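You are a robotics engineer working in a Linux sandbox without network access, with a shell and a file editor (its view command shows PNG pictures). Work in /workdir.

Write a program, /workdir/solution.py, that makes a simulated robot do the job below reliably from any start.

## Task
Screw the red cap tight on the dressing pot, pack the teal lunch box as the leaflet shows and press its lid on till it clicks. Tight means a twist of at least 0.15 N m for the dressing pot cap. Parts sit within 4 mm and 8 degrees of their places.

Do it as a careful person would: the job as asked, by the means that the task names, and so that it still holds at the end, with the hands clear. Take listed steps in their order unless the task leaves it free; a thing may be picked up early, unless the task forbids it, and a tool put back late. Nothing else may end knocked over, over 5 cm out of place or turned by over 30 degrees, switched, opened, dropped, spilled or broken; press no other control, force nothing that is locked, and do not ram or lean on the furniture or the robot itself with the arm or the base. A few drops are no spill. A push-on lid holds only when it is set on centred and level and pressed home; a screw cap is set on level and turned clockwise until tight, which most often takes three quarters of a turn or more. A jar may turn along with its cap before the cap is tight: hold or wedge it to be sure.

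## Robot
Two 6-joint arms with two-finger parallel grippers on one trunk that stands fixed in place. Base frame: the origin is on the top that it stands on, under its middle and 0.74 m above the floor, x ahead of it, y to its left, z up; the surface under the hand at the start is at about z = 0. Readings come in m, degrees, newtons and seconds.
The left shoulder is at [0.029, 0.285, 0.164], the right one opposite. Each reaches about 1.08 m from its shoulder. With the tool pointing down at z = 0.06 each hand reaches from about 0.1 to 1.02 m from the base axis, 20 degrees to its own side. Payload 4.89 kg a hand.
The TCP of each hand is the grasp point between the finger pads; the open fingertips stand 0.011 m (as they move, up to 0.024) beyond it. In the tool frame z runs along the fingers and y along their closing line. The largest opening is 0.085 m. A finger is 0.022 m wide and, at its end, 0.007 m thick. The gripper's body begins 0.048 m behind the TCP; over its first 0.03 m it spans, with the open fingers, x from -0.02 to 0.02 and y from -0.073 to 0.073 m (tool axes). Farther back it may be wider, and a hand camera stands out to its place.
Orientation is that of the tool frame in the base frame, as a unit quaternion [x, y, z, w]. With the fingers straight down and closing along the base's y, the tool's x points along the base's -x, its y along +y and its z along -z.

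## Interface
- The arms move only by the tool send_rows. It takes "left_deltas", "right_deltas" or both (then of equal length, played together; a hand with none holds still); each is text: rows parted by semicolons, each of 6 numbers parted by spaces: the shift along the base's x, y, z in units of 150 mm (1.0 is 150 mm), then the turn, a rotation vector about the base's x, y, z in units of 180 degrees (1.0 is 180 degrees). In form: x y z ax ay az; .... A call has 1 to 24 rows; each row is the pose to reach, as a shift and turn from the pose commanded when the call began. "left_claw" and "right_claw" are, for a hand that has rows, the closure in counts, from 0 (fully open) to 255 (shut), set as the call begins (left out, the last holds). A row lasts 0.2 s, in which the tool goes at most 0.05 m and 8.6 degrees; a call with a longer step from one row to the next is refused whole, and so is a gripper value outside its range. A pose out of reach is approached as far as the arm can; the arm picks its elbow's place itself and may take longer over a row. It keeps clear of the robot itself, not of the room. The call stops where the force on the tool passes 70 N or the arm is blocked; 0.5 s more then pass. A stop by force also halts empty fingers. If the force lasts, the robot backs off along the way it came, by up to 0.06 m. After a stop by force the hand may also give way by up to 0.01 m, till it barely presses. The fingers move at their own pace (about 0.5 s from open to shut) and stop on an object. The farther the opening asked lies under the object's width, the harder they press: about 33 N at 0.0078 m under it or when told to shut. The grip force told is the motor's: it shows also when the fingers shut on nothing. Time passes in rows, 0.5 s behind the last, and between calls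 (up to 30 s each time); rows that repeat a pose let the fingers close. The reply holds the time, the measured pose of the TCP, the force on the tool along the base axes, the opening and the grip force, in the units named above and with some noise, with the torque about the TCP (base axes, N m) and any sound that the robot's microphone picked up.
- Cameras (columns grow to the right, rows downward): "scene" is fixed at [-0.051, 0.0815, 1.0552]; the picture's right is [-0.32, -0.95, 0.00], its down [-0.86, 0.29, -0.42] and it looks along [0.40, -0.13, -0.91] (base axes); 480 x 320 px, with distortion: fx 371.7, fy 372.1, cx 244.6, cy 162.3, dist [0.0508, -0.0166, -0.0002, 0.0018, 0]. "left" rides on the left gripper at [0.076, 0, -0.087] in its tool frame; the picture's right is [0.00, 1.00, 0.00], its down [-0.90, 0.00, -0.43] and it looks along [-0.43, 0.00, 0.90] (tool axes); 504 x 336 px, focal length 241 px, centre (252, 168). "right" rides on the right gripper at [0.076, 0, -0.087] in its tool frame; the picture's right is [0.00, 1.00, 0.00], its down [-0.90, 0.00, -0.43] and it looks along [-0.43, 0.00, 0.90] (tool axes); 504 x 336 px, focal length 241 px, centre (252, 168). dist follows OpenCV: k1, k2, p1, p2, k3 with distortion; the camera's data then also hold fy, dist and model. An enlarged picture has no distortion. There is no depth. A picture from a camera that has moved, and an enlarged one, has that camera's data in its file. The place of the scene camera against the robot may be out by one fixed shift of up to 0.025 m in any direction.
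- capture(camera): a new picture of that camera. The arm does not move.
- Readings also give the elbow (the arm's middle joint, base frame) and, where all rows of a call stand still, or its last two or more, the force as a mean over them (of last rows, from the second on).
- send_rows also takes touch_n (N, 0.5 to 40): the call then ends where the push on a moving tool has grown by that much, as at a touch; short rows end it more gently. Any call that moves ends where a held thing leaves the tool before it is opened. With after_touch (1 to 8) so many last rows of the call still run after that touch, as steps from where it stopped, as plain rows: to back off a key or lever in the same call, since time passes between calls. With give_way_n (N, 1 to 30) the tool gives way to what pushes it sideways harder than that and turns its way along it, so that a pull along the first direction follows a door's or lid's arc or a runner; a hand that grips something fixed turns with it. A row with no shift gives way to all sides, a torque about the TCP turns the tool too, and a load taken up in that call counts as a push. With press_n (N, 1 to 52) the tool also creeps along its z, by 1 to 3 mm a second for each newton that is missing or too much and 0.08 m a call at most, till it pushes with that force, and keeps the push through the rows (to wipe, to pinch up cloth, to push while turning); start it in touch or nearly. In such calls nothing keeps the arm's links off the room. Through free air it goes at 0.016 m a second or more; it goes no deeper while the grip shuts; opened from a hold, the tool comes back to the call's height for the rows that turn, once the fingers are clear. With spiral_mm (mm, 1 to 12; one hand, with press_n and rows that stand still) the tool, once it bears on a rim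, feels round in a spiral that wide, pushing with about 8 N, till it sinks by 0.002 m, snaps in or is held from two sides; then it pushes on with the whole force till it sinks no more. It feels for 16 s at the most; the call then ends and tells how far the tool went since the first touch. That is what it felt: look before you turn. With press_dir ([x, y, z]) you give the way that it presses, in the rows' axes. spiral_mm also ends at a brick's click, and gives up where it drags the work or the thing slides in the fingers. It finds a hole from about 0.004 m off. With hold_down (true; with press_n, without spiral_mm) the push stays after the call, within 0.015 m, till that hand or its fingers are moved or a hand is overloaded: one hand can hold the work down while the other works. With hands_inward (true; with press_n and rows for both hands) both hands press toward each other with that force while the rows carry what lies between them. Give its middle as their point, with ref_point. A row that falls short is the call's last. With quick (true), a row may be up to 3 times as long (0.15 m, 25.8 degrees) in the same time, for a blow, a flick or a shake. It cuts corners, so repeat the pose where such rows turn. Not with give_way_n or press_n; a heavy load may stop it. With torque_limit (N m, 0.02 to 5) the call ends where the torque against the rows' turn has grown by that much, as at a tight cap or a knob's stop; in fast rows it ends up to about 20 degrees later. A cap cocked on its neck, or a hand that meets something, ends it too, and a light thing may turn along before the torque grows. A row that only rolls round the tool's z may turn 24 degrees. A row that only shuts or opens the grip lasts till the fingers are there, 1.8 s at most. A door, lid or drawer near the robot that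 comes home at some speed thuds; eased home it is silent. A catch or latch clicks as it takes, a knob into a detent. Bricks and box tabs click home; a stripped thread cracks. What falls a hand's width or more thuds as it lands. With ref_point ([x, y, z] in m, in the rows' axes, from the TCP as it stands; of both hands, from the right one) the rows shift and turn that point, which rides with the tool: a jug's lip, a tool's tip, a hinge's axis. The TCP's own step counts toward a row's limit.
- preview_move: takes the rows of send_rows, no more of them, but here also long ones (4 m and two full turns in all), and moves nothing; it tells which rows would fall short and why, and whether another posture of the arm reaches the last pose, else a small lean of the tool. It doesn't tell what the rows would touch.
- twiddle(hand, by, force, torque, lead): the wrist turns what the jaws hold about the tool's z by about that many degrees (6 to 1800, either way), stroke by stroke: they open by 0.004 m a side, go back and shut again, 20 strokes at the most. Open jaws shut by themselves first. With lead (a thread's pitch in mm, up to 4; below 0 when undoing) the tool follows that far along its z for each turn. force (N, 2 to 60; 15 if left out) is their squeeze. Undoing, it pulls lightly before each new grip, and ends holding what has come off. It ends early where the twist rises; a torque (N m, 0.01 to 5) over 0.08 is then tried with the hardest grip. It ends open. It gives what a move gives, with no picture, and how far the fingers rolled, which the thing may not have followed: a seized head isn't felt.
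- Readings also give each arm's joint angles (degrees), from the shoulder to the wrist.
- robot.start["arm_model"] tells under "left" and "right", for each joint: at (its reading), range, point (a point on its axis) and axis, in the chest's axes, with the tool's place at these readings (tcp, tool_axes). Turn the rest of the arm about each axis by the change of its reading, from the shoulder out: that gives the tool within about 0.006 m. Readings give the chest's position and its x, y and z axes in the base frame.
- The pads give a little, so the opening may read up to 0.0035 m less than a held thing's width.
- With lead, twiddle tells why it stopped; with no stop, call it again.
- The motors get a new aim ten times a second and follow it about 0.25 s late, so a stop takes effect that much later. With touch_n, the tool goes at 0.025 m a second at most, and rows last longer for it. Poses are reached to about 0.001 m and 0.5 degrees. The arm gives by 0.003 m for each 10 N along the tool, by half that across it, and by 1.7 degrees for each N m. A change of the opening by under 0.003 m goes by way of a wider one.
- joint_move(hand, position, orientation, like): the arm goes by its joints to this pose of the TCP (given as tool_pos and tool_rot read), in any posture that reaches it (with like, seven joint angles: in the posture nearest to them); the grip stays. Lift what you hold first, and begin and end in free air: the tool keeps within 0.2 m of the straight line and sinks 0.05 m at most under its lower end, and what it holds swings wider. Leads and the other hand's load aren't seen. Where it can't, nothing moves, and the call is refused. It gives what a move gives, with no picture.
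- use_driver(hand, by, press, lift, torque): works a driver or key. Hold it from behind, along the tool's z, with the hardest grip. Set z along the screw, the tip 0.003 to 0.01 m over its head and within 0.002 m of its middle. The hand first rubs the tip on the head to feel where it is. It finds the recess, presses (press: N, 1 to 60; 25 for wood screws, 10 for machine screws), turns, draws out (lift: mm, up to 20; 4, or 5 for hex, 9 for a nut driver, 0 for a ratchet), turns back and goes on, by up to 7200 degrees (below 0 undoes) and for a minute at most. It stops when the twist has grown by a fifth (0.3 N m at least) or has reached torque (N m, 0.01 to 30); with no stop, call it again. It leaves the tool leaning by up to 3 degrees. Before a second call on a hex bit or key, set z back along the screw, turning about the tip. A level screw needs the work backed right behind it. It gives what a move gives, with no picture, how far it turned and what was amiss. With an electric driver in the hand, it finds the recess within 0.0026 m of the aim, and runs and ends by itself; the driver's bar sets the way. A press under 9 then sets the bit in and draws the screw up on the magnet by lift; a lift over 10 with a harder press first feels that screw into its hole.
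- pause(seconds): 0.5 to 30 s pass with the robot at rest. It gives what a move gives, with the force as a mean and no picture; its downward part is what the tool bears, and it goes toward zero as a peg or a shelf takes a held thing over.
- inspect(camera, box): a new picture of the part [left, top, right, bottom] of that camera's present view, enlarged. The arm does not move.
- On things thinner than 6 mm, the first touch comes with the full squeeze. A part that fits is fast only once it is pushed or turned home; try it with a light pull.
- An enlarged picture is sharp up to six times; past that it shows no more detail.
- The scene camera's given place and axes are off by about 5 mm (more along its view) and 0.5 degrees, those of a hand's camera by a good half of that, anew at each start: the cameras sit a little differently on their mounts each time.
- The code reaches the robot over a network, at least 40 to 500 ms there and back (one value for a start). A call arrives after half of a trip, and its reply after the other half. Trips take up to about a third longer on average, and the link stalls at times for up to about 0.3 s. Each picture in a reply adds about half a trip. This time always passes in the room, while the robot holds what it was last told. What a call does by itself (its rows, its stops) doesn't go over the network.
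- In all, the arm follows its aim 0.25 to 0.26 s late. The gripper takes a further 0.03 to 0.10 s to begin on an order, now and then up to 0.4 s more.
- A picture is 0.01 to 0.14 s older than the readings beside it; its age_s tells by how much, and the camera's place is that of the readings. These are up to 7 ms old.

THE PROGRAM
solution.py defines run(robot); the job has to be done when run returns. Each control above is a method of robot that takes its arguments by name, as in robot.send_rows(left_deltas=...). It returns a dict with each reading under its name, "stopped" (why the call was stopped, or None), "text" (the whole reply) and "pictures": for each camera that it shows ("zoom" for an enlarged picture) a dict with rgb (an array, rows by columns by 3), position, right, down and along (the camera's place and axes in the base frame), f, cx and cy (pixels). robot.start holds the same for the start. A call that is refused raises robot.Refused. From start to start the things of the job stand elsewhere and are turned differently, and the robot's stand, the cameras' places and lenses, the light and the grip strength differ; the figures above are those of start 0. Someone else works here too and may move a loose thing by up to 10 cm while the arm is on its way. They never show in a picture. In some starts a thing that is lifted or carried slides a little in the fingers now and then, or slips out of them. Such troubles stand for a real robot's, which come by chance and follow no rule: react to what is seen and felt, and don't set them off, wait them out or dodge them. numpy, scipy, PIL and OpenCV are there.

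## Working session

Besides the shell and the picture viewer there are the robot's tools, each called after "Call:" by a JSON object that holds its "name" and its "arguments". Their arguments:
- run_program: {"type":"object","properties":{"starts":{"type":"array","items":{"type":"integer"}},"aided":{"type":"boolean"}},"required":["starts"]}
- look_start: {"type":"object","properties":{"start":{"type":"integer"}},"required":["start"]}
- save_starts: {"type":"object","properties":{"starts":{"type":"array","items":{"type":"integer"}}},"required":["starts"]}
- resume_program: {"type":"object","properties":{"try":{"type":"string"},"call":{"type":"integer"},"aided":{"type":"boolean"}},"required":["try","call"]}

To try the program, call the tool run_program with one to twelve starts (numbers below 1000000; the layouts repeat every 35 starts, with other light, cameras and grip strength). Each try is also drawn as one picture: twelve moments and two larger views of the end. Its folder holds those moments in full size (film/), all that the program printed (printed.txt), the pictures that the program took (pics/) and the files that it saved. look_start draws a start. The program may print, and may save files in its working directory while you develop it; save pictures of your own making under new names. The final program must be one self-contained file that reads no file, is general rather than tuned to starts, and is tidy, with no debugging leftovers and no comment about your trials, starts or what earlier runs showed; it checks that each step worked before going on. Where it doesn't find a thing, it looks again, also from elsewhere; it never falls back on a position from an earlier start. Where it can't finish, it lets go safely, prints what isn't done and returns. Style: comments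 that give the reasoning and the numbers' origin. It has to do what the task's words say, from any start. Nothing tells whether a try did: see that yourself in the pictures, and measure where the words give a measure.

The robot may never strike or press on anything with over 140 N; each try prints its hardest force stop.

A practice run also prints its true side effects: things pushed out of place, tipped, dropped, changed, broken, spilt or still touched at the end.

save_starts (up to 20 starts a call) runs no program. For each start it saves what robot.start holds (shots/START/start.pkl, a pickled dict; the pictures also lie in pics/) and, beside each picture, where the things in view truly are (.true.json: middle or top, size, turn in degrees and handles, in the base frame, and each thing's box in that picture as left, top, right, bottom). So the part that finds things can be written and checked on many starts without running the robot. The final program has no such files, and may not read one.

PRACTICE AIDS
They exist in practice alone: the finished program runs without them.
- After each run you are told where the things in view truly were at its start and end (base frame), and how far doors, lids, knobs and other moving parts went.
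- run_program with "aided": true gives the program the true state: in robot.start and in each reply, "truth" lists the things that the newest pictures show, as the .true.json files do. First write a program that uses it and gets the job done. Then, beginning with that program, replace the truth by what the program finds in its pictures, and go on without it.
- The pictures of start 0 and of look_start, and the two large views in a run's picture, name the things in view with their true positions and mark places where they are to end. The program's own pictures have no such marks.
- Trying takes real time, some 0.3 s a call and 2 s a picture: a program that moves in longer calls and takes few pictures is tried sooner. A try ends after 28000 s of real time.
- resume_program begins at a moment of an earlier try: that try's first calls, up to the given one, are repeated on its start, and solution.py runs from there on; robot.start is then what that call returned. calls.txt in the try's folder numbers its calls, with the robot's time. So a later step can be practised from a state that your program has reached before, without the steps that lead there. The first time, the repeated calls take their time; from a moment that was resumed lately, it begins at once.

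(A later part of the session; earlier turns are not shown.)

```bash
cd /workdir && cat src/30_vision.py src/35_spot.py
```

```text
# ---------------------------------------------------------------------------------------------
# Seeing

PICTURE_SIZE = np.array([504, 336])
FOCAL_LENGTH = 240.9
# The stated place of a hand camera in the tool frame; its axes are right, down and along.
CAMERA = np.array([[0, -0.9027, -0.4303, 0.076], [1, 0, 0, 0], [0, -0.4303, 0.9027, -0.087], [0, 0, 0, 1]])
# A line of sight 12 degrees above the picture's middle passes well clear of the fingers.
SIGHT = CAMERA[:3, :3] @ [0, -np.sin(np.radians(12)), np.cos(np.radians(12))]

# Each camera's colour cast is taken out by bringing the table's wood to this mix of red, green
# and blue.  Wood then has a hue of about 33 degrees and a saturation under 0.55.
WOOD = np.array([1.23, 1.0, 0.71], np.float32)
# colour: the least saturation at each of some hues.  Light from the wood pulls the hue of a shaded
# side toward the wood's own, and takes the saturation out of blue.
COLOURS = {'red': {-16: 0.42, 8: 0.42, 19: 0.64}, 'orange': {13: 0.58, 26: 0.58, 31: 0.63},
           'yellow': {32: 0.76, 37: 0.66, 46: 0.55, 68: 0.55}, 'green': {70: 0.33, 126: 0.33},
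           'teal': {147: 0.24, 185: 0.24, 200: 0.30}, 'blue': {203: 0.30, 212: 0.22, 240: 0.18}}


def ramp(values, middle, width):
    return np.clip((values - middle) / width + 0.5, 0, 1)


def colour_share(rgb, colour):
    """From 0 to 1: how surely each pixel has the colour."""
    if colour == 'handle':
        return 1 - colour_share(rgb, 'teal')
    hue, saturation, value = np.moveaxis(cv2.cvtColor(rgb, cv2.COLOR_RGB2HSV), -1, 0)
    if colour == 'bright':      # cream stands out most in blue
        light = np.log(rgb[..., 2] + 10)
        return ramp(light - cv2.GaussianBlur(light, (0, 0), 6), 0, 0.8)
    if colour == 'grey':        # here wood counts against it, and other colours may lie on top
        wood = ramp(14 - np.abs(hue - 32), 0, 4) * ramp(saturation, 0.31, 0.06)
        return (1 + ramp(-saturation, -0.28, 0.08) - wood) / 2
    hue, hues = (hue + 60) % 360 - 60, list(COLOURS[colour])
    least = np.interp(hue, hues, list(COLOURS[colour].values())).astype(np.float32)
    if colour == 'yellow':      # in bright light its red and green are cut off, and it turns pale
        least -= 0.45 * ramp(hue, 48, 8) * ramp(value, 170, 60)
    return ramp(np.minimum(hue - hues[0], hues[-1] - hue), 0, 4) * ramp(saturation, least, 0.14) * ramp(value, 16, 12)


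def wood_balance(rgb):
    """Gains for a camera, from a picture whose middle shows mostly table."""
    rgb = rgb[:, 110:-110].astype(np.float32)
    hue, saturation, value = np.moveaxis(cv2.cvtColor(rgb, cv2.COLOR_RGB2HSV), -1, 0)
    wood = rgb[(hue > 10) & (hue < 60) & (saturation > 0.25) & (value > 50) & (value < 250)]
    if len(wood) < 1000:
        raise Trouble('the table is not in view')
    return WOOD / np.median(wood / wood[:, 1:2], axis=0)


class View:
    """A picture of a hand camera, with the camera's pose and what may have been in its way."""

    def __init__(self, hand, picture=None):
        self.hand = hand
        self.stated = hand.pose @ CAMERA
        self.focal, self.centre = FOCAL_LENGTH, PICTURE_SIZE / 2
        if picture is None:
            return
        # The picture's axes have more digits than the tool's reading, but its position is a
        # millimetre or two off, while the tool's is true.
        self.stated[:3, :3] = np.array([picture['right'], picture['down'], picture['along']]).T
        self.stated[:3, 3] = hand.pose[:3, 3] - (self.stated @ inverse(CAMERA))[:3, :3] @ -CAMERA[:3, 3]
        self.focal, self.centre = picture['f'], np.array([picture['cx'], picture['cy']]) - 0.5
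        if hand.gains is None:
            hand.gains = wood_balance(picture['rgb'])
        self.rgb = cv2.GaussianBlur(picture['rgb'].astype(np.float32), (0, 0), 0.6) * hand.gains
        self.rgb = self.rgb.clip(0, 255 * hand.gains.min())      # what was cut off stays white
        links = np.vstack([MAST] + [arm_foot_balls(h.side) for h in (hand, hand.other)]
                          + [h.balls(h.pose[None], bare=True)[0] for h in (hand, hand.other)])
        self.links = links[np.linalg.norm(links[:, :3] - self.stated[:3, 3], axis=1) > links[:, 3] + 0.02]
        self.things = {part: pose for part, pose in hand.cell.table.poses.items() if part not in BOARDS}
        self.things.update({h.load: h.pose @ h.load_pose for h in (hand, hand.other) if h.load})

    @property
    def camera(self):
        return self.stated @ self.hand.mount

    def project(self, points):
        local = apply(inverse(self.camera), points)
        return local[..., :2] / np.maximum(local[..., 2:], 1e-3) * self.focal + self.centre

    def pixel_size(self, points):
        return apply(inverse(self.camera), points)[..., 2] / self.focal

    def shows(self, points, border=3):
        """Whether points lie in the picture and not behind a part of the robot."""
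        pixels = self.project(points)
        inside = ((pixels > border) & (pixels < PICTURE_SIZE - 1 - border)).all(-1)
        rays, links = points[inside] - self.camera[:3, 3], self.links[:, :3] - self.camera[:3, 3]
        length = np.linalg.norm(rays, axis=1, keepdims=True)
        along = np.clip((rays / length) @ links.T, 0, length)
        squares = (links ** 2).sum(1) - 2 * along * ((rays / length) @ links.T) + along ** 2
        inside[inside] = (squares > (self.links[:, 3] + 0.0015) ** 2).all(1)
        return inside

    def crosses(self, things, points, reach=1.0):
        """Whether the lines of sight to points, lengthened by a factor, pass through known things."""
        crossed = np.zeros(len(points), bool)
        for part in things:
            to_part = inverse(self.things[part])
            eye = apply(to_part, self.camera[:3, 3])
            bounds = (part.blocks[:, :, None] - eye) / (apply(to_part, points) - eye + 1e-12)
            enter, leave = bounds.min(1).max(-1), bounds.max(1).min(-1)
            crossed |= ((enter < leave) & (enter < reach) & (leave > 0)).any(0)
        return crossed

    def sample(self, pixels, image=None):
        pixels = pixels.clip(-10, 1000).astype(np.float32)
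        return cv2.remap(self.rgb if image is None else image, pixels[..., 0], pixels[..., 1],
                         cv2.INTER_LINEAR, borderMode=cv2.BORDER_REPLICATE)


def outline_points(view, part, pose):
    """For each piece: its colour, points on its outline (part frame) and the outward directions."""
    hulls = []
    for _, points in part.pieces:
        pixels = view.project(apply(pose, points))
        order = cv2.convexHull(pixels.astype(np.float32), returnPoints=False)[:, 0]
        hulls.append((points[order], pixels[order]))
    for (colour, _), (points, pixels) in zip(part.pieces, hulls):
        sides = np.roll(pixels, -1, 0) - pixels
        ends = np.append(0, np.cumsum(np.linalg.norm(sides, axis=1)))
        spots = np.linspace(0, ends[-1], int(np.clip(ends[-1] / 4, 16, 120)), endpoint=False)
        side = np.searchsorted(ends, spots, side='right') - 1
        share = ((spots - ends[side]) / np.diff(ends)[side])[:, None]
        spots = points[side] * (1 - share) + np.roll(points, -1, 0)[side] * share
        outward = unit(sides[side][:, ::-1] * [1, -1])
        keep = spots[:, 2] > part.trusted_above
        for (other_colour, _), (_, other) in zip(part.pieces, hulls):
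            if other is not pixels and colour != 'handle' and other_colour != 'handle':
                keep &= [cv2.pointPolygonTest(other.astype(np.float32), tuple(pixel), True) < -1
                         for pixel in view.project(apply(pose, spots))]
        yield colour, spots[keep], outward[keep]


def find_steps(view, colour, pixels, outward, size, reach, any_edge):
    """Along each outward line, where the colour ends: (offset in pixels, whether it was found).
    Glare and deep shade wipe colours out; with any_edge, a sharp change of any kind then counts."""
    glint = int(np.clip(0.005 / size, 3, 16))       # samples, of half a pixel, in 2.5 mm
    count = 2 * int(np.ceil(reach))
    offsets = np.arange(-count - 8 - glint, count + 9 + glint) / 2
    lines = view.sample(pixels[:, None] + offsets[:, None] * outward[:, None])
    shares = colour_share(lines, colour)
    if colour != 'handle':
        # A rounded edge glints white; a thin bright line right beyond the colour belongs to it.
        light = np.log(lines[..., 2] + 10)
        thin = light - ndimage.grey_opening(light, (1, 2 * glint + 1))
        behind = ndimage.maximum_filter1d(shares, glint + 1, origin=glint // 2)
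        shares = np.maximum(shares, np.minimum(ramp(thin, 0.12, 0.1), behind))
    lines, shares, offsets = lines[:, glint:-glint], shares[:, glint:-glint], offsets[glint:-glint]

    def falls(values):      # the mean over four pixels before each place, less that over four behind it
        total = np.cumsum(values, axis=1)
        return (2 * total[:, 8:-8] - total[:, :-16] - total[:, 16:]) / 8

    step, nearness = falls(shares), 1 - 0.3 * (offsets[8:-8] / (reach + 1)) ** 2
    rows, best = np.arange(len(step)), (step * nearness).argmax(1)
    found = step[rows, best] > 0.4
    if any_edge:
        contrast = np.linalg.norm(falls(np.log(lines + 12)), axis=2)
        sharpest = contrast.argmax(1)
        best = np.where(found, best, sharpest)
        found |= (contrast[rows, sharpest] > 0.25) & (np.abs(sharpest - count) < count)
    # The edge lies at the steepest change of colour close to that step.
    slope = np.linalg.norm(lines[:, 2:] - lines[:, :-2], axis=2)[rows[:, None], best[:, None] + np.arange(3, 13)]
    weight = (slope - 0.6 * slope.max(1, keepdims=True)).clip(0) + 1e-6
    return offsets[best + 4] + 0.5 * (weight @ np.arange(10)) / weight.sum(1), found


def find_ridges(view, pixels, across, half_width, reach):
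    """Along each line, the middle of a bright stripe: (offset in pixels, its contrast)."""
    fine = 4        # samples in half a stripe
    step = np.maximum(half_width, 0.9)[:, None] / fine
    count = int(np.ceil(reach / np.median(step))) + 1
    offsets = np.arange(-count - 2 * fine, count + 2 * fine + 1) * step
    lines = np.mean([view.sample(pixels[:, None] + offsets[..., None] * across[:, None]
                                 + slide * across[:, None, ::-1] * [1, -1]) for slide in (-2, 0, 2)], axis=0)
    light = np.log(lines[..., 1] + 2 * lines[..., 2] + 30)
    stripe = np.concatenate([-np.ones(fine), [0], np.ones(2 * fine - 1) * 2 * fine / (2 * fine - 1), [0], -np.ones(fine)])[1:-1]
    stripe -= stripe.mean()
    contrast = ndimage.correlate1d(light, stripe / stripe.clip(0).sum(), axis=1)[:, 2 * fine:-2 * fine]
    best = (contrast * (1 - 0.4 * np.linspace(-1, 1, 2 * count + 1) ** 2))[:, 1:-1].argmax(1) + 1
    before, peak, after = (contrast[np.arange(len(best)), best + k] for k in (-1, 0, 1))
    between = np.clip((after - before) / (4 * peak - 2 * before - 2 * after + 1e-9), -1, 1)
    return (best - count + between) * step[:, 0], peak


def find_edges(view, part, pose, reach, any_edge=False):
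    """Match the part's outline and ridges to the picture, within reach of where they should be.

    Returns the matched points (part frame), for each the plane through the camera on which the
    picture puts it (camera frame, scaled to give distances in pixels), and how many were tried."""
    lines = list(outline_points(view, part, pose))
    if len(part.ridges) and angle_between(view.camera[:3, 3] - apply(pose, part.ridges[0, 0]), pose[:3, 2]) < 65:
        points, across = [], []
        for start, end in part.ridges:
            count = int(np.ceil(np.linalg.norm(end - start) / min(0.004, part.radius / 14)))
            points.append(start + (end - start) * (np.arange(count)[:, None] + 0.5) / count)
            along = np.diff(view.project(apply(pose, [start, end])), axis=0)
            across.append(np.repeat(unit(along[:, ::-1] * [1, -1]), count, axis=0))
        lines.append((None, np.vstack(points), np.vstack(across)))
    matched, planes, tried = [np.zeros((0, 3))], [np.zeros((0, 3))], 0
    for colour, points, directions in lines:
        shown = view.shows(apply(pose, points)) & ~view.crosses(view.things.keys() - {part}, apply(pose, points))
        if not shown.any():
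            continue
        points, directions = points[shown], directions[shown]
        pixels, size = view.project(apply(pose, points)), view.pixel_size(apply(pose, points))
        pixel_reach = np.clip(reach / np.median(size), 2, 60)
        if colour is None:
            offsets, contrast = find_ridges(view, pixels, directions, WALL / 2 / size, pixel_reach)
            found = contrast > 0.06
        else:
            offsets, found = find_steps(view, colour, pixels, directions, np.median(size), pixel_reach, any_edge)
        edge = ((pixels - view.centre) * directions).sum(1) + offsets
        matched.append(points[found])
        planes.append((np.column_stack([directions, -edge / view.focal]) / size[:, None])[found])
        tried += len(points)
    return np.vstack(matched), np.vstack(planes), tried


def nudge(six):
    """A small move: a shift, then a rotation vector in radians."""
    return shift(six[:3]) @ turn(np.degrees(six[3:]))


def spreads(x, y, z, about_x, about_y, about_z):
    return np.append([x, y, z], np.radians([about_x, about_y, about_z]))


# How far a fit may be expected to move a part from the first guess.
FREE = spreads(0.03, 0.03, 0.02, 15, 15, 20)
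ON_THE_TABLE = spreads(0.03, 0.03, 1e-5, 0.002, 0.002, 20)
LAST_LOOK = spreads(0.003, 0.003, 1e-4, 0.1, 0.1, 2)
IN_THE_BOX = spreads(0.01, 0.01, 0.01, 4, 4, 10)
# In the tool's axes.  The flat pads fix three of these, and a load slides along the fingers first.
IN_THE_FINGERS = spreads(0.0007, 0.0005, 0.004, 0.7, 4, 0.7)
SHAKEN = spreads(0.008, 0.001, 0.008, 1.4, 10, 1.4)
MOUNT = spreads(0.004, 0.004, 0.004, 0.4, 0.4, 0.4)
FAR_REACH = (0.016, 0.012, 0.007, 0.004, 0.002, 0.0012)
NEAR_REACH = (0.006, 0.003, 0.0015, 0.0012)


class Fit:
    """The pose at which a part best matches some views, by robust least squares.

    spread tells how far it may differ from the guess, about the anchor (the part's middle if left
    out).  With a hand given, the place of that hand's camera is solved for too.  A part that is
    expected at the guess may do without its colour in the last rounds.  shares tells for each
    view what share of the edges in sight were found where the pose puts them."""

    def __init__(self, part, views, guess, spread=FREE, reaches=FAR_REACH, anchor=None, hand=None, expected=False):
        anchor = guess @ shift(part.middle) if anchor is None else anchor
        stiffness = 1 / np.append(spread, MOUNT) ** 2
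        moved = np.zeros(12)
        self.part, self.pose = part, guess
        for reach in reaches:
            edges = [find_edges(view, part, self.pose, reach, expected and reach <= 0.002) for view in views]
            for _ in range(4):
                normal, pull = np.diag(stiffness), -stiffness * moved
                for view, (points, planes, _) in zip(views, edges):
                    slopes, misses = self.misses(view, points, planes, anchor @ shift(moved[:3]))
                    slopes[:, 6:] *= view.hand is hand
                    tolerance = max(0.6, 0.25 * reach / view.pixel_size(self.pose[:3, 3]))
                    # Neighbouring edge points share their errors, so each counts as good to 3 pixels.
                    weighted = slopes / (1 + (misses / tolerance) ** 2)[:, None] ** 1.5 / 3 ** 2
                    normal, pull = normal + weighted.T @ slopes, pull - weighted.T @ misses
                change = np.linalg.solve(normal, pull)
                pivot = anchor @ shift(moved[:3])
                self.pose = pivot @ nudge(change[:6]) @ inverse(pivot) @ self.pose
                moved += change
                if hand is not None:
                    hand.mount = hand.mount @ nudge(change[6:])
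        self.doubt = np.sqrt(np.diag(np.linalg.inv(normal)))[:6]
        self.hits = np.array([(np.abs(self.misses(view, points, planes, anchor)[1])
                               < max(1.0, 0.0008 / view.pixel_size(self.pose[:3, 3]))).sum()
                              for view, (points, planes, _) in zip(views, edges)])
        self.tried = np.array([tried for _, _, tried in edges])
        self.shares = self.hits / np.maximum(self.tried, 20)
        self.share = self.hits.sum() / max(self.tried.sum(), 20)

    def misses(self, view, points, planes, pivot):
        """By how many pixels each point misses its edge, and how that changes with the unknowns."""
        world = apply(self.pose, points)
        in_camera, in_pivot = apply(inverse(view.camera), world), apply(inverse(pivot), world)
        normals = planes @ view.camera[:3, :3].T @ pivot[:3, :3]
        slopes = np.hstack([normals, np.cross(in_pivot, normals), -planes, -np.cross(in_camera, planes)])
        return slopes, (planes * in_camera).sum(1)


def confirm(part, views, pose, spread=LAST_LOOK, anchor=None):
    """Fit a part that should be within a few millimetres of a pose."""
    return Fit(part, views, pose, spread, FAR_REACH[2:], anchor, expected=True)


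def looks_wrong(part, pose, views):
    """Whether a view shows a blank face where the pose has the marked one, or the reverse."""
    patch = np.stack(np.meshgrid(*[np.linspace(-0.28, 0.28, 40)] * 2, [0.0]), -1).reshape(-1, 3) * min(part.size[:2])
    for view, side in itertools.product(views, (1, -1) if part.marked else ()):
        points = apply(pose, patch + part.middle * (1 + side))
        if (angle_between(view.camera[:3, 3] - points[0], side * pose[:3, 2]) < 60 and view.shows(points).all()
                and not view.crosses(view.things.keys() - {part}, points).any()):
            light = np.log(view.sample(view.project(points).reshape(40, 40, 2)).sum(-1) + 20)
            grain = np.std(light - cv2.GaussianBlur(light, (0, 0), 6))
            if (grain > 0.05) != (side == part.marked):
                return True
    return False


def lowest(part, pose):
    return apply(pose, part.hull)[:, 2].min()


def best_fit(part, views, middle, yaw):
    """Fit a part whose middle and yaw are roughly known, in whichever way it has come to rest."""
    def merit(fit):     # nothing sinks into the table, and things mostly stand upright
        return (fit.share - 0.3 * looks_wrong(part, fit.pose, views) - 0.1 * round(tilt_of(fit.pose) / 90)
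                - 40 * max(0, -0.001 - lowest(part, fit.pose)))

    def fits(rest, yaws):
        return [Fit(part, views, shift(middle) @ turn(Z * angle) @ turn(rest) @ shift(-part.middle), spread)
                for angle in yaws]

    # The slim fork shows little of a roll about its length, and cannot rest so.
    spread = FREE / [1, 1, 1, 30 if part is FORK else 1, 1, 1]
    # A nearly square blot tells little about the yaw.
    upright = [0] if not part.turns else yaw + np.arange(0, 360 / part.turns, 180 if part.size[0] > 0.1 else 45)
    best = max(fits(0 * Z, upright), key=merit)
    for rest in part.topples:
        if merit(best) < 0.75:
            best = max([best] + fits(rest, np.arange(0, 360, 45) if abs(rest).max() == 90 else upright), key=merit)
    best = Fit(part, views, best.pose, spread)
    # Tilt and height are the least sure.  Across a board's edge a small part leans by 10 degrees
    # or more, and the lid by 3; if it leans less, it simply lies flat on something.
    if tilt_of(best.pose) < np.degrees(0.7 * BOARD_TOP / part.size[0]):
        level = turn(Z * yaw_of(best.pose))
        level[:3, 3] = apply(best.pose, part.middle) - part.middle
        height = np.round(level[2, 3] / BOARD_TOP) * BOARD_TOP
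        if abs(height - level[2, 3]) < 0.003 and 0 <= height <= 2 * BOARD_TOP:
            flat = Fit(part, views, shift(Z * (height - level[2, 3])) @ level, ON_THE_TABLE, NEAR_REACH)
            flat.shares, flat.share, flat.doubt = best.shares, best.share, best.doubt
            return flat
    return best
CELL = 0.0025       # of the maps of the table that are searched
WHOLE_TABLE = ([0.32, 0.0], [0.36, 0.70])


def colour_map(views, colour, points, covers):
    """The colour's share at a level grid of points; its mean share where no view shows them."""
    total, count = np.zeros(points.shape[:2], np.float32), np.zeros(points.shape[:2], np.float32)
    coarse = points[2::4, 2::4].reshape(-1, 3)
    for view in views:
        shown = view.shows(coarse) & ~view.crosses(view.things.keys() & covers, coarse, np.inf)
        shown = np.kron(shown.reshape(len(points) // 4, -1), np.ones((4, 4), np.float32))
        total += shown * view.sample(view.project(points), colour_share(view.rgb, colour))
        count += shown
    return (total - count * total.sum() / max(count.sum(), 1)) / np.maximum(count, 1)


def spot(part, views, area=WHOLE_TABLE, yaws=None):
    """Where, with its middle in an area (middle, half sizes), the part's pattern best matches the
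    views: three times (score up to 1, level pose)."""
    reach = int(max(np.hypot(length + 2 * abs(x), width) for _, length, width, x in part.pattern) / 2 / CELL) + 1
    counts = (np.array(area[1]) / CELL + reach).astype(int) // 2 * 2 + 2
    height = part.base + part.pattern_height
    grid = np.stack(np.meshgrid(*[np.arange(-n, n) * CELL for n in counts], indexing='ij'), -1)
    # The leaflet has pictures of all the parts, and the box and its lid are of one colour.
    lid_on_box = LID in views[0].things and views[0].things[LID][2, 3] > 0.03
    covers = ({LEAFLET, BOX, LID} if part.colour == 'teal' and not lid_on_box else {LEAFLET}) - {part}
    shares = colour_map(views, part.colour, np.insert(grid + area[0], 2, height, axis=2), covers)
    if yaws is None:
        yaws = np.arange(0, 360 / part.turns, 6 if part.size[0] > 0.1 else 15) if part.turns else [0]
    offsets = np.stack(np.meshgrid(*[np.arange(-reach, reach + 1) * CELL] * 2, indexing='ij'), -1)
    scores = []
    for yaw in yaws:
        local = offsets @ turn(Z * yaw)[:2, :2]
        weights = np.zeros(local.shape[:2])
        for weight, length, width, x in part.pattern:
            inside = ramp((np.array([length, width]) / 2 - np.abs(local - [x, 0])).min(-1), 0, CELL)
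            weights += inside * (weight - weights)
        weights /= np.where(weights > 0, weights.clip(0).sum(), (-weights).clip(0).sum())
        scores.append(cv2.filter2D(shares, -1, weights, borderType=cv2.BORDER_CONSTANT))
    best, turned = np.max(scores, 0), np.argmax(scores, 0)
    best[(np.abs(grid) > area[1]).any(-1)] = -1
    found = []
    for _ in range(3):
        cell = np.unravel_index(best.argmax(), best.shape)
        found.append((best[cell], shift([*(grid[cell] + area[0]), part.base]) @ turn(Z * yaws[turned[cell]])))
        best[np.linalg.norm(grid - grid[cell], axis=-1) < 0.05] = -1
    return found


def blot_middle(view, part, point):
    """The middle of the coloured blot that a tall part makes round a point, at that point's height."""
    rows, columns = np.indices(view.rgb.shape[:2])
    near = np.hypot(*(np.stack([columns, rows]) - view.project(point)[:, None, None])) < 1.6 * part.radius / view.pixel_size(point)
    mask = near & (np.max([colour_share(view.rgb, colour) for colour, _ in part.pieces], 0) > 0.5)
    labels, count = ndimage.label(ndimage.binary_dilation(ndimage.binary_opening(mask), iterations=2))
    if not count:
        return point
    blot = np.argwhere(labels == 1 + np.bincount(labels.ravel())[1:].argmax())[:, ::-1]
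    moments = cv2.moments(cv2.convexHull(blot.astype(np.int32)))
    ray = view.camera[:3, :3] @ np.append((np.array([moments['m10'], moments['m01']]) / moments['m00'] - view.centre) / view.focal, 1)
    return view.camera[:3, 3] + ray * (point[2] - view.camera[2, 3]) / ray[2]


def meeting_point(views, points):
    """The point nearest to the lines of sight from each view through its point."""
    eyes = [view.camera[:3, 3] for view in views]
    across = [np.eye(3) - np.outer(unit(point - eye), unit(point - eye)) for point, eye in zip(points, eyes)]
    return np.linalg.solve(sum(across), sum(plane @ eye for plane, eye in zip(across, eyes)))
```

```bash
cd /workdir && cat src/40_body.py src/45_table.py src/60_search.py
```

```text
# ---------------------------------------------------------------------------------------------
# The robot's body: joint angles for a tool pose, and balls that fill its links

# Link sizes from robot.start["arm_model"].  The left arm is the mirror image of the right one.
ARM_FOOT = np.array([0.06, -0.42, 0.0])
SHOULDER_HEIGHT, UPPER_ARM, FOREARM, WRIST_LINK, WRIST_TO_TCP = 0.164, 0.425, 0.392, 0.100, 0.242
UPPER_ARM_OFFSET, FOREARM_OFFSET, WRIST_OFFSET = 0.138, 0.007, 0.134
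# The joints' ranges, less a few degrees; joint 5 also keeps off its singular ends, and the
# elbow off the stretched arm.
JOINT_LOW = np.array([-165, -90, 14, -60, 20, -170])
JOINT_HIGH = np.array([165, 107, 160, 268, 160, 170])
MIRROR = {'right': np.array([1.0, 1.0, 1.0]), 'left': np.array([1.0, -1.0, 1.0])}
FULL_OPENING = 0.085


def chain(start, end, radius, count):
    """Balls (x, y, z, radius) in a row; the ends may be arrays of points."""
    start, end = np.broadcast_arrays(np.asarray(start, float), np.asarray(end, float))
    share = np.linspace(0, 1, count)[:, None]
    centres = start[..., None, :] * (1 - share) + end[..., None, :] * share
    return np.concatenate([centres, np.full(centres.shape[:-1] + (1,), radius)], -1)


# The camera mast between the arms (foot, bracket, pole, head), triangulated from scene pictures.
MAST = np.vstack([chain([0, 0, 0.02], [0, 0, 0.07], 0.052, 2),
                  chain([0.05, 0, 0.11], [-0.1, 0, 0.11], 0.032, 6),
                  chain([0, 0, 0.12], [-0.167, 0, 0.77], 0.022, 22),
                  chain([-0.15, -0.04, 0.87], [-0.15, 0.04, 0.87], 0.08, 2)])


def arm_foot_balls(side):
    foot = ARM_FOOT * MIRROR[side]
    return np.vstack([chain(foot, foot, 0.078, 1), chain(foot + Z * 0.05, foot + Z * 0.18, 0.064, 4)])


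def fingertip(opening):
    """How far the fingertips stand beyond the TCP.  Each finger swings on a 57.5 mm link, which
    gives the stated 11 mm when open and 24 mm when nearly shut."""
    return 0.011 - 0.044 + np.sqrt(0.0575 ** 2 - (opening / 2 - 0.0057) ** 2)


def gripper_balls(opening):
    """The gripper and its camera in the tool frame, from the stated sizes."""
    half, tip = opening / 2, fingertip(opening)
    balls = [chain([0, 0, -0.14], [0, 0, -0.09], 0.041, 3),
             chain([0.05, 0, -0.105], [0.08, 0, -0.1], 0.028, 2)]
    for s in (-1, 1):
        # Each finger: (depth behind the tip, distance out from the pad's face, radius).
        for depth, out, radius in ((0.004, 0.0035, 0.004), (0.012, 0.004, 0.0045),
                                   (0.022, 0.006, 0.007), (0.035, 0.010, 0.011)):
            reach = 0.011 - radius
            balls.append(chain([-reach, s * (half + out), tip - depth],
                               [reach, s * (half + out), tip - depth], radius, 3 if reach > 0.005 else 2))
        balls.append(chain([0, s * (half + 0.017), tip - 0.053],
                           [0, s * (half / 2 + 0.03), tip - 0.095], 0.017, 3))
    return np.vstack(balls)


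def place_balls(poses, balls):
    """Balls given in the tool frame, at each of the tool's poses."""
    centres = np.einsum('nij,bj->nbi', poses[:, :3, :3], balls[:, :3]) + poses[:, None, :3, 3]
    return np.concatenate([centres, np.broadcast_to(balls[:, 3:], centres.shape[:2] + (1,))], -1)


def solve_arm(side, poses):
    """Closed-form joint angles of the elbow-up posture that the arms start in, for an array of
    tool poses.  Returns (angles, in reach, balls of the upper arm, balls of forearm and wrist)."""
    mirror = MIRROR[side]
    tool_x, tool_z = poses[:, :3, 0] * mirror, poses[:, :3, 2] * mirror
    wrist = poses[:, :3, 3] * mirror - WRIST_TO_TCP * tool_z
    from_foot = wrist - ARM_FOOT
    radius = np.hypot(from_foot[:, 0], from_foot[:, 1])
    pan = (np.arctan2(from_foot[:, 1], from_foot[:, 0])
           - np.arcsin(np.clip(WRIST_OFFSET / (radius + 1e-9), 0, 1)))
    ahead = np.stack([np.cos(pan), np.sin(pan), 0 * pan], 1)
    inward = np.cross(Z, ahead)
    link = unit(np.cross(tool_z, inward))
    wrist_root = wrist - WRIST_LINK * link
    out, up = ((wrist_root - ARM_FOOT) * ahead).sum(1), wrist_root[:, 2] - SHOULDER_HEIGHT
    bend = np.arccos(np.clip((out ** 2 + up ** 2 - UPPER_ARM ** 2 - FOREARM ** 2)
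                             / (2 * UPPER_ARM * FOREARM), -1, 1))
    lift = np.arctan2(out, up) - np.arctan2(FOREARM * np.sin(bend), UPPER_ARM + FOREARM * np.cos(bend))
    pitch = lift + bend + np.arctan2(link[:, 2], (link * ahead).sum(1))
    swing = np.arccos(np.clip((tool_z * inward).sum(1), -1, 1))
    roll = np.arctan2(-(tool_x * np.cross(tool_z, link)).sum(1), -(tool_x * link).sum(1))
    angles = np.degrees(np.stack([pan, lift, bend, pitch, swing, roll], 1))
    in_reach = (radius > WRIST_OFFSET + 0.02) & ((angles > JOINT_LOW) & (angles < JOINT_HIGH)).all(1)

    hub = ARM_FOOT + Z * SHOULDER_HEIGHT
    rise = UPPER_ARM * (np.sin(lift)[:, None] * ahead + np.cos(lift)[:, None] * Z)
    shoulder = hub + UPPER_ARM_OFFSET * inward
    elbow = hub + rise + FOREARM_OFFSET * inward
    forearm_end = wrist_root - (WRIST_OFFSET - FOREARM_OFFSET) * inward
    upper = np.concatenate([chain(hub + 0.06 * inward, shoulder + 0.015 * inward, 0.063, 3),
                            chain(shoulder, shoulder + rise, 0.054, 10),
                            chain(shoulder + rise + 0.015 * inward, elbow, 0.062, 4)], 1)
    lower = np.concatenate([chain(elbow, forearm_end, 0.044, 10)[:, 2:],
                            chain(forearm_end - 0.02 * inward, wrist_root, 0.045, 4),
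                            chain(wrist_root - 0.02 * link, wrist, 0.045, 4),
                            chain(wrist - 0.02 * tool_z, wrist + 0.08 * tool_z, 0.044, 4)], 1)
    mirror = np.append(mirror, 1)
    return angles, in_reach, upper * mirror, lower * mirror


def ball_gap(a, b):
    """For each pose, the least air between two sets of balls."""
    b = b if b.ndim == 3 else b[None]
    squares = ((a[..., :3] ** 2).sum(-1)[:, :, None] + (b[..., :3] ** 2).sum(-1)[:, None]
               - 2 * a[..., :3] @ b[..., :3].transpose(0, 2, 1))
    return (np.sqrt(np.maximum(squares, 0)) - a[:, :, None, 3] - b[:, None, :, 3]).min((1, 2))


def block_gap(balls, pose, half_size):
    """For each pose, the least air between balls and a block with its middle at the given pose."""
    beyond = np.abs(apply(inverse(pose), balls[..., :3])) - half_size
    distance = np.linalg.norm(np.maximum(beyond, 0), axis=-1) + np.minimum(beyond.max(-1), 0)
    return (distance - balls[..., 3]).min(-1)


# ---------------------------------------------------------------------------------------------
# What is known of the table

CLUTTER = 0.066     # no loose thing stands higher than the box; the hands travel above this


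class Table:
    """The poses of the things as last seen."""

    def __init__(self):
        self.poses = {}
        self.packed = set()

    def place_of(self, part, pose=None):
        """A part's place in the box; of its look-alike turns, the one nearest to a pose (its own)."""
        place = self.poses[BOX] @ shift(PLACES[part])
        yaw = yaw_of(inverse(place) @ (self.poses[part] if pose is None else pose))
        return place @ turn(Z * (np.round(yaw * part.turns / 360) * 360 / part.turns if part.turns else yaw))

    def note(self, part, pose):
        """Take down a new pose, and return it.  The box takes its contents along; full, it looks
        much the same from both ends, and is taken not to have been turned round."""
        if part is BOX:
            pose = min(pose, pose @ turn(Z * 180), key=lambda option: gap(option, self.poses[BOX])[1])
            for inside in self.packed:
                self.poses[inside] = pose @ inverse(self.poses[BOX]) @ self.poses[inside]
        self.poses[part] = pose
        return pose

    def over_box(self, pose, margin=0.0):
        return (np.abs((inverse(self.poses[BOX]) @ pose)[:2, 3]) < BOX.size[:2] / 2 + margin).all()

    def let_fall(self, part):
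        """Expect a part that was lost in the air on the table below, or on the box."""
        pose = self.poses[part]
        self.poses[part] = shift(Z * (PLACES[LID][2] * self.over_box(pose, 0.05) - pose[2, 3])) @ pose

    @property
    def leaflet_foot(self):
        """The leaflet marks the table's middle.  Until it is found, the room counts as small."""
        return self.poses[LEAFLET][:3, 3] if LEAFLET in self.poses else np.array([0.46, -0.1, 0])

    def wall_gap(self, balls):
        """The window is 0.23 m behind the leaflet's foot, and a wall 0.64 m to its left."""
        x, y, _ = self.leaflet_foot
        return (np.minimum(x + 0.23 - balls[..., 0], y + 0.64 - balls[..., 1]) - balls[..., 3]).min(-1)

    def thing_gap(self, balls, skip=(), floor=CLUTTER):
        """For each pose, the least air between the balls and the things, or a floor at some height."""
        gaps = (balls[..., 2] - balls[..., 3]).min(-1) - floor
        for part, pose in self.poses.items():
            if part not in skip and (floor < CLUTTER or apply(pose, part.corners)[:, 2].max() > CLUTTER + 0.002):
                for low, high in part.blocks:
                    gaps = np.minimum(gaps, block_gap(balls, pose @ shift((low + high) / 2), (high - low) / 2))
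        return gaps

    def free_places(self, part, hand, rest):
        """Flat, free places where the part can rest in the given way and the hand has ample room:
        their poses, and a cost for each that grows as they get tight."""
        x, y, _ = self.leaflet_foot
        spots = np.array(list(itertools.product(np.arange(0.1, x - 0.07, 0.02), y + np.arange(-0.5, 0.51, 0.02), [0.0])))
        reach = np.linalg.norm(spots - hand.foot, axis=1)
        spots = spots[(reach > 0.3) & (reach < 0.62) & (np.linalg.norm(spots, axis=1) > 0.22)]
        lying = rest @ shift(-part.middle)
        lying[2, 3] -= apply(lying, part.hull)[:, 2].min()
        poses = np.array([turn(Z * yaw) @ lying for yaw in range(0, 360, 30)])[None].repeat(len(spots), 0)
        poses[..., :3, 3] += spots[:, None]
        poses = poses.reshape(-1, 4, 4)
        outline = place_balls(poses, np.insert(part.corners, 3, 0, axis=1))
        # A place lies either well off the boards or well within the grey one.
        inside = np.abs(apply(inverse(self.poses[GREY_BOARD]), outline[..., :3])[..., :2])
        on_board = (inside < GREY_BOARD.size[:2] / 2 - 0.012).all((1, 2))
        poses[on_board, 2, 3] += BOARD_TOP
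        balls = place_balls(poses, part.balls)
        flattened = balls * [1, 1, 0, 1]
        edge = np.min([block_gap(flattened, self.poses[board], board.size / 2) for board in BOARDS], 0)
        air = np.minimum(self.thing_gap(balls, (part, *BOARDS), -1),
                         block_gap(flattened, self.poses[BOX], BOX.size / 2))
        good = (air > 0.012) & (on_board | (edge > 0.014))
        return poses[good], 100 * (0.06 - air[good]).clip(0)


# ---------------------------------------------------------------------------------------------
# Finding things

GOOD_FIT = 0.55     # a true fit finds 0.6 to 1 of the edges in sight, a false one under half
LOOSE_PARTS = (LID, ICE, SALAD, FORK, CHICKPEAS, POT, CAP)


class Cell:
    """The robot, and what it knows of its table."""

    def __init__(self, robot):
        self.robot, self.reading = robot, robot.start
        self.table = Table()
        self.hands = {side: Hand(self, side) for side in MIRROR}
        self.sounds = []
        self.cap_is_tight = False
        self.setbacks = 0
        self.dice = np.random.default_rng(0)

    def whim(self, count=None):
        """Noise for the costs of choices.  It grows with each setback, so that a step is not
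        tried in the same way again."""
        return self.dice.normal(0, 1e-6 + 2.0 * min(self.setbacks, 3), count)

    def look_at(self, point, distance, wish, skip=(), hands=None):
        """Bring an empty hand's camera to a distance from a point, and return that hand.
        wish gives the cost of a tool pose and its direction from the point."""
        hands = hands or [hand for hand in self.hands.values() if not hand.load]
        for farther in (0, 0.07, 0.14):
            options = [(hand.effort(pose) + 60 * np.linalg.norm(point - hand.foot) + wish(pose, direction) + self.whim(), hand, pose)
                       for hand in hands for pose, direction in zip(*hand.viewpoints(point, distance + farther, skip))]
            for _, hand, pose in sorted(options, key=lambda option: option[0])[:5]:
                with suppress(NoWay):
                    hand.look_from(pose, point)
                    return hand
        raise Trouble('no camera can get a view of the place')

    def explore(self):
        """Map the table, calibrate the cameras on the box and measure every part."""
        # The hands begin over the leaflet, whose top is 0.27 m high.
        for hand in self.hands.values():
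            hand.follow([shift(Z * max(0, 0.36 - hand.pose[2, 3])) @ hand.pose])
        views = []
        for point, yaw, lean in (([0.32, -0.24, 0.38], 0, 22), ([0.30, -0.30, 0.33], 100, 5)):
            for side, hand in self.hands.items():
                hand.go(pointing_down(point * MIRROR[side] + Z * 0.02 * self.setbacks, yaw * MIRROR[side][1], lean))
            views += [hand.picture() for hand in self.hands.values()]

        def note(part, pose):
            for known in [self.table.poses] + [view.things for view in views if part not in BOARDS]:
                known[part] = pose

        note(LEAFLET, spot(LEAFLET, views, ([0.5, 0], [0.1, 0.25]), np.arange(-6, 7, 2))[0][1] @ turn(Y * LEAFLET_LEAN))
        for board, side in zip(BOARDS, ('right', 'left')):
            note(board, spot(board, views, ([0.33, -0.3 * MIRROR[side][1]], [0.2, 0.25]), np.arange(-15, 16, 3))[0][1]
                 @ shift(-Z * board.base))
        for part in LOOSE_PARTS + (BOX,):
            note(part, spot(part, views)[0][1])
        for hand in self.hands.values():
            self.calibrate(hand)
        for part in LOOSE_PARTS:
            self.locate(part)

    def calibrate(self, hand):
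        """Find how the hand's camera sits, from pictures of the box that differ in yaw, distance
        and slant: the box stands flat on the table, and must come out the same in all of them."""
        box, views = self.table.poses[BOX], []
        for distance, slant in ((0.34, 0), (0.26, 0), (0.30, 28), (0.28, 0)):
            def wish(pose, direction):
                return (2 * abs(angle_between(direction, Z) - slant)
                        + sum(0.6 * max(0, 75 - gap(view.stated, pose @ CAMERA)[1]) for view in views))

            self.look_at(apply(box, Z * BOX.size[2]), distance, wish, (BOX,), [hand])
            if not views:
                box = spot(BOX, [hand.picture()], (box[:2, 3], [0.13, 0.13]))[0][1]
            views.append(hand.picture(BOX.around(box, 0.012)))
        fits = []
        for yaw in (0, 180):        # only the long divider tells the box's two ends apart
            hand.mount = np.eye(4)
            fits.append((Fit(BOX, views, box @ turn(Z * yaw), ON_THE_TABLE, hand=hand), hand.mount))
        fit, hand.mount = max(fits, key=lambda pair: pair[0].share)
        if fit.share < 0.65 or fit.shares.min() < 0.45:
            hand.mount = np.eye(4)
            raise Trouble('the pictures of the box do not agree')
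        self.table.poses[BOX] = fit.pose

    def overview(self):
        """New pictures that cover the whole table."""
        def wish(_, direction):
            return 0.5 * angle_between(direction, Z) + 6 * self.dice.normal()

        middle = self.table.leaflet_foot[1]
        return [self.look_at(np.array([x, y, 0]), 0.42, wish).picture()
                for x, y in ((0.35, middle - 0.35), (0.1, -0.2), (0.35, middle), (0.1, 0.2), (0.35, middle + 0.35))]

    def examine(self, part, point):
        """Measure a part near a point from two sides.  Returns the fit, or None if it is not there."""
        views, points = [], []

        def wish(_, direction):
            return (0.4 * abs(angle_between(direction, Z) - 22)
                    + sum(2 * max(0, 32 - angle_between(direction, view.camera[:3, 3] - point)) for view in views))

        for reach in (0.13, 0.05):      # someone may have moved it by 0.1 m
            hand = self.look_at(point, 0.18 + 0.8 * part.radius, wish, (part,))
            wide = hand.picture()
            score, pose = spot(part, [wide], (point[:2], [reach, reach]))[0]
            if score < 0.15:
                return None
            point = apply(pose, Z * part.pattern_height)
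            if part.topples:
                point = blot_middle(wide, part, point)
                pose[:2, 3] = point[:2]
            views.append(hand.picture(part.around(pose, 0.008)))
            points.append(point)
        middle = meeting_point(views, points) + part.middle - Z * part.pattern_height
        return best_fit(part, views, middle, yaw_of(pose))

    def locate(self, part):
        """Measure where a part lies now: near where it was last seen, or else anywhere on the table."""
        for search in range(3):
            if search == 0 and part in self.table.poses:
                leads = [self.table.poses[part]]
            else:
                leads = [pose for score, pose in spot(part, self.overview()) if score > 0.2]
            for pose in leads:
                for _ in range(2):
                    point = apply(pose, part.middle)
                    fit = self.examine(part, np.append(point[:2], min(point[2], CLUTTER)))
                    if fit is None:
                        break
                    if (fit.share > GOOD_FIT and fit.shares.min() > 0.4 and fit.doubt[:3].max() < 0.003
                            and lowest(part, fit.pose) > -0.008):
                        return self.table.note(part, fit.pose)
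                    pose = fit.pose if fit.share > 0.3 else pose
        raise Trouble(f'the {part.name} is nowhere to be seen')

    def look_into_box(self, parts):
        """Measure the box and parts that should sit in it.  Returns the fit of each."""
        box, views = self.table.poses[BOX], []
        point = apply(box, np.mean([PLACES[part] + part.middle for part in parts], 0))

        def wish(_, direction):
            return (abs(angle_between(direction, Z) - 13)
                    + sum(2 * max(0, 22 - angle_between(direction, view.camera[:3, 3] - point)) for view in views))

        for _ in range(2):
            views.append(self.look_at(point, 0.27, wish, (BOX, *PLACES)).picture(BOX.around(box)))
        if LID not in parts:
            fit = Fit(BOX, views, box, ON_THE_TABLE)
            if fit.share < GOOD_FIT:
                raise Trouble('the box is not where it was')
            self.table.note(BOX, fit.pose)
        # Down in the box's shade the ice brick's height does not show well; it is felt for instead.
        return [confirm(part, views, self.table.place_of(part), ON_THE_TABLE / 3 if part is ICE else IN_THE_BOX)
                for part in parts]
```

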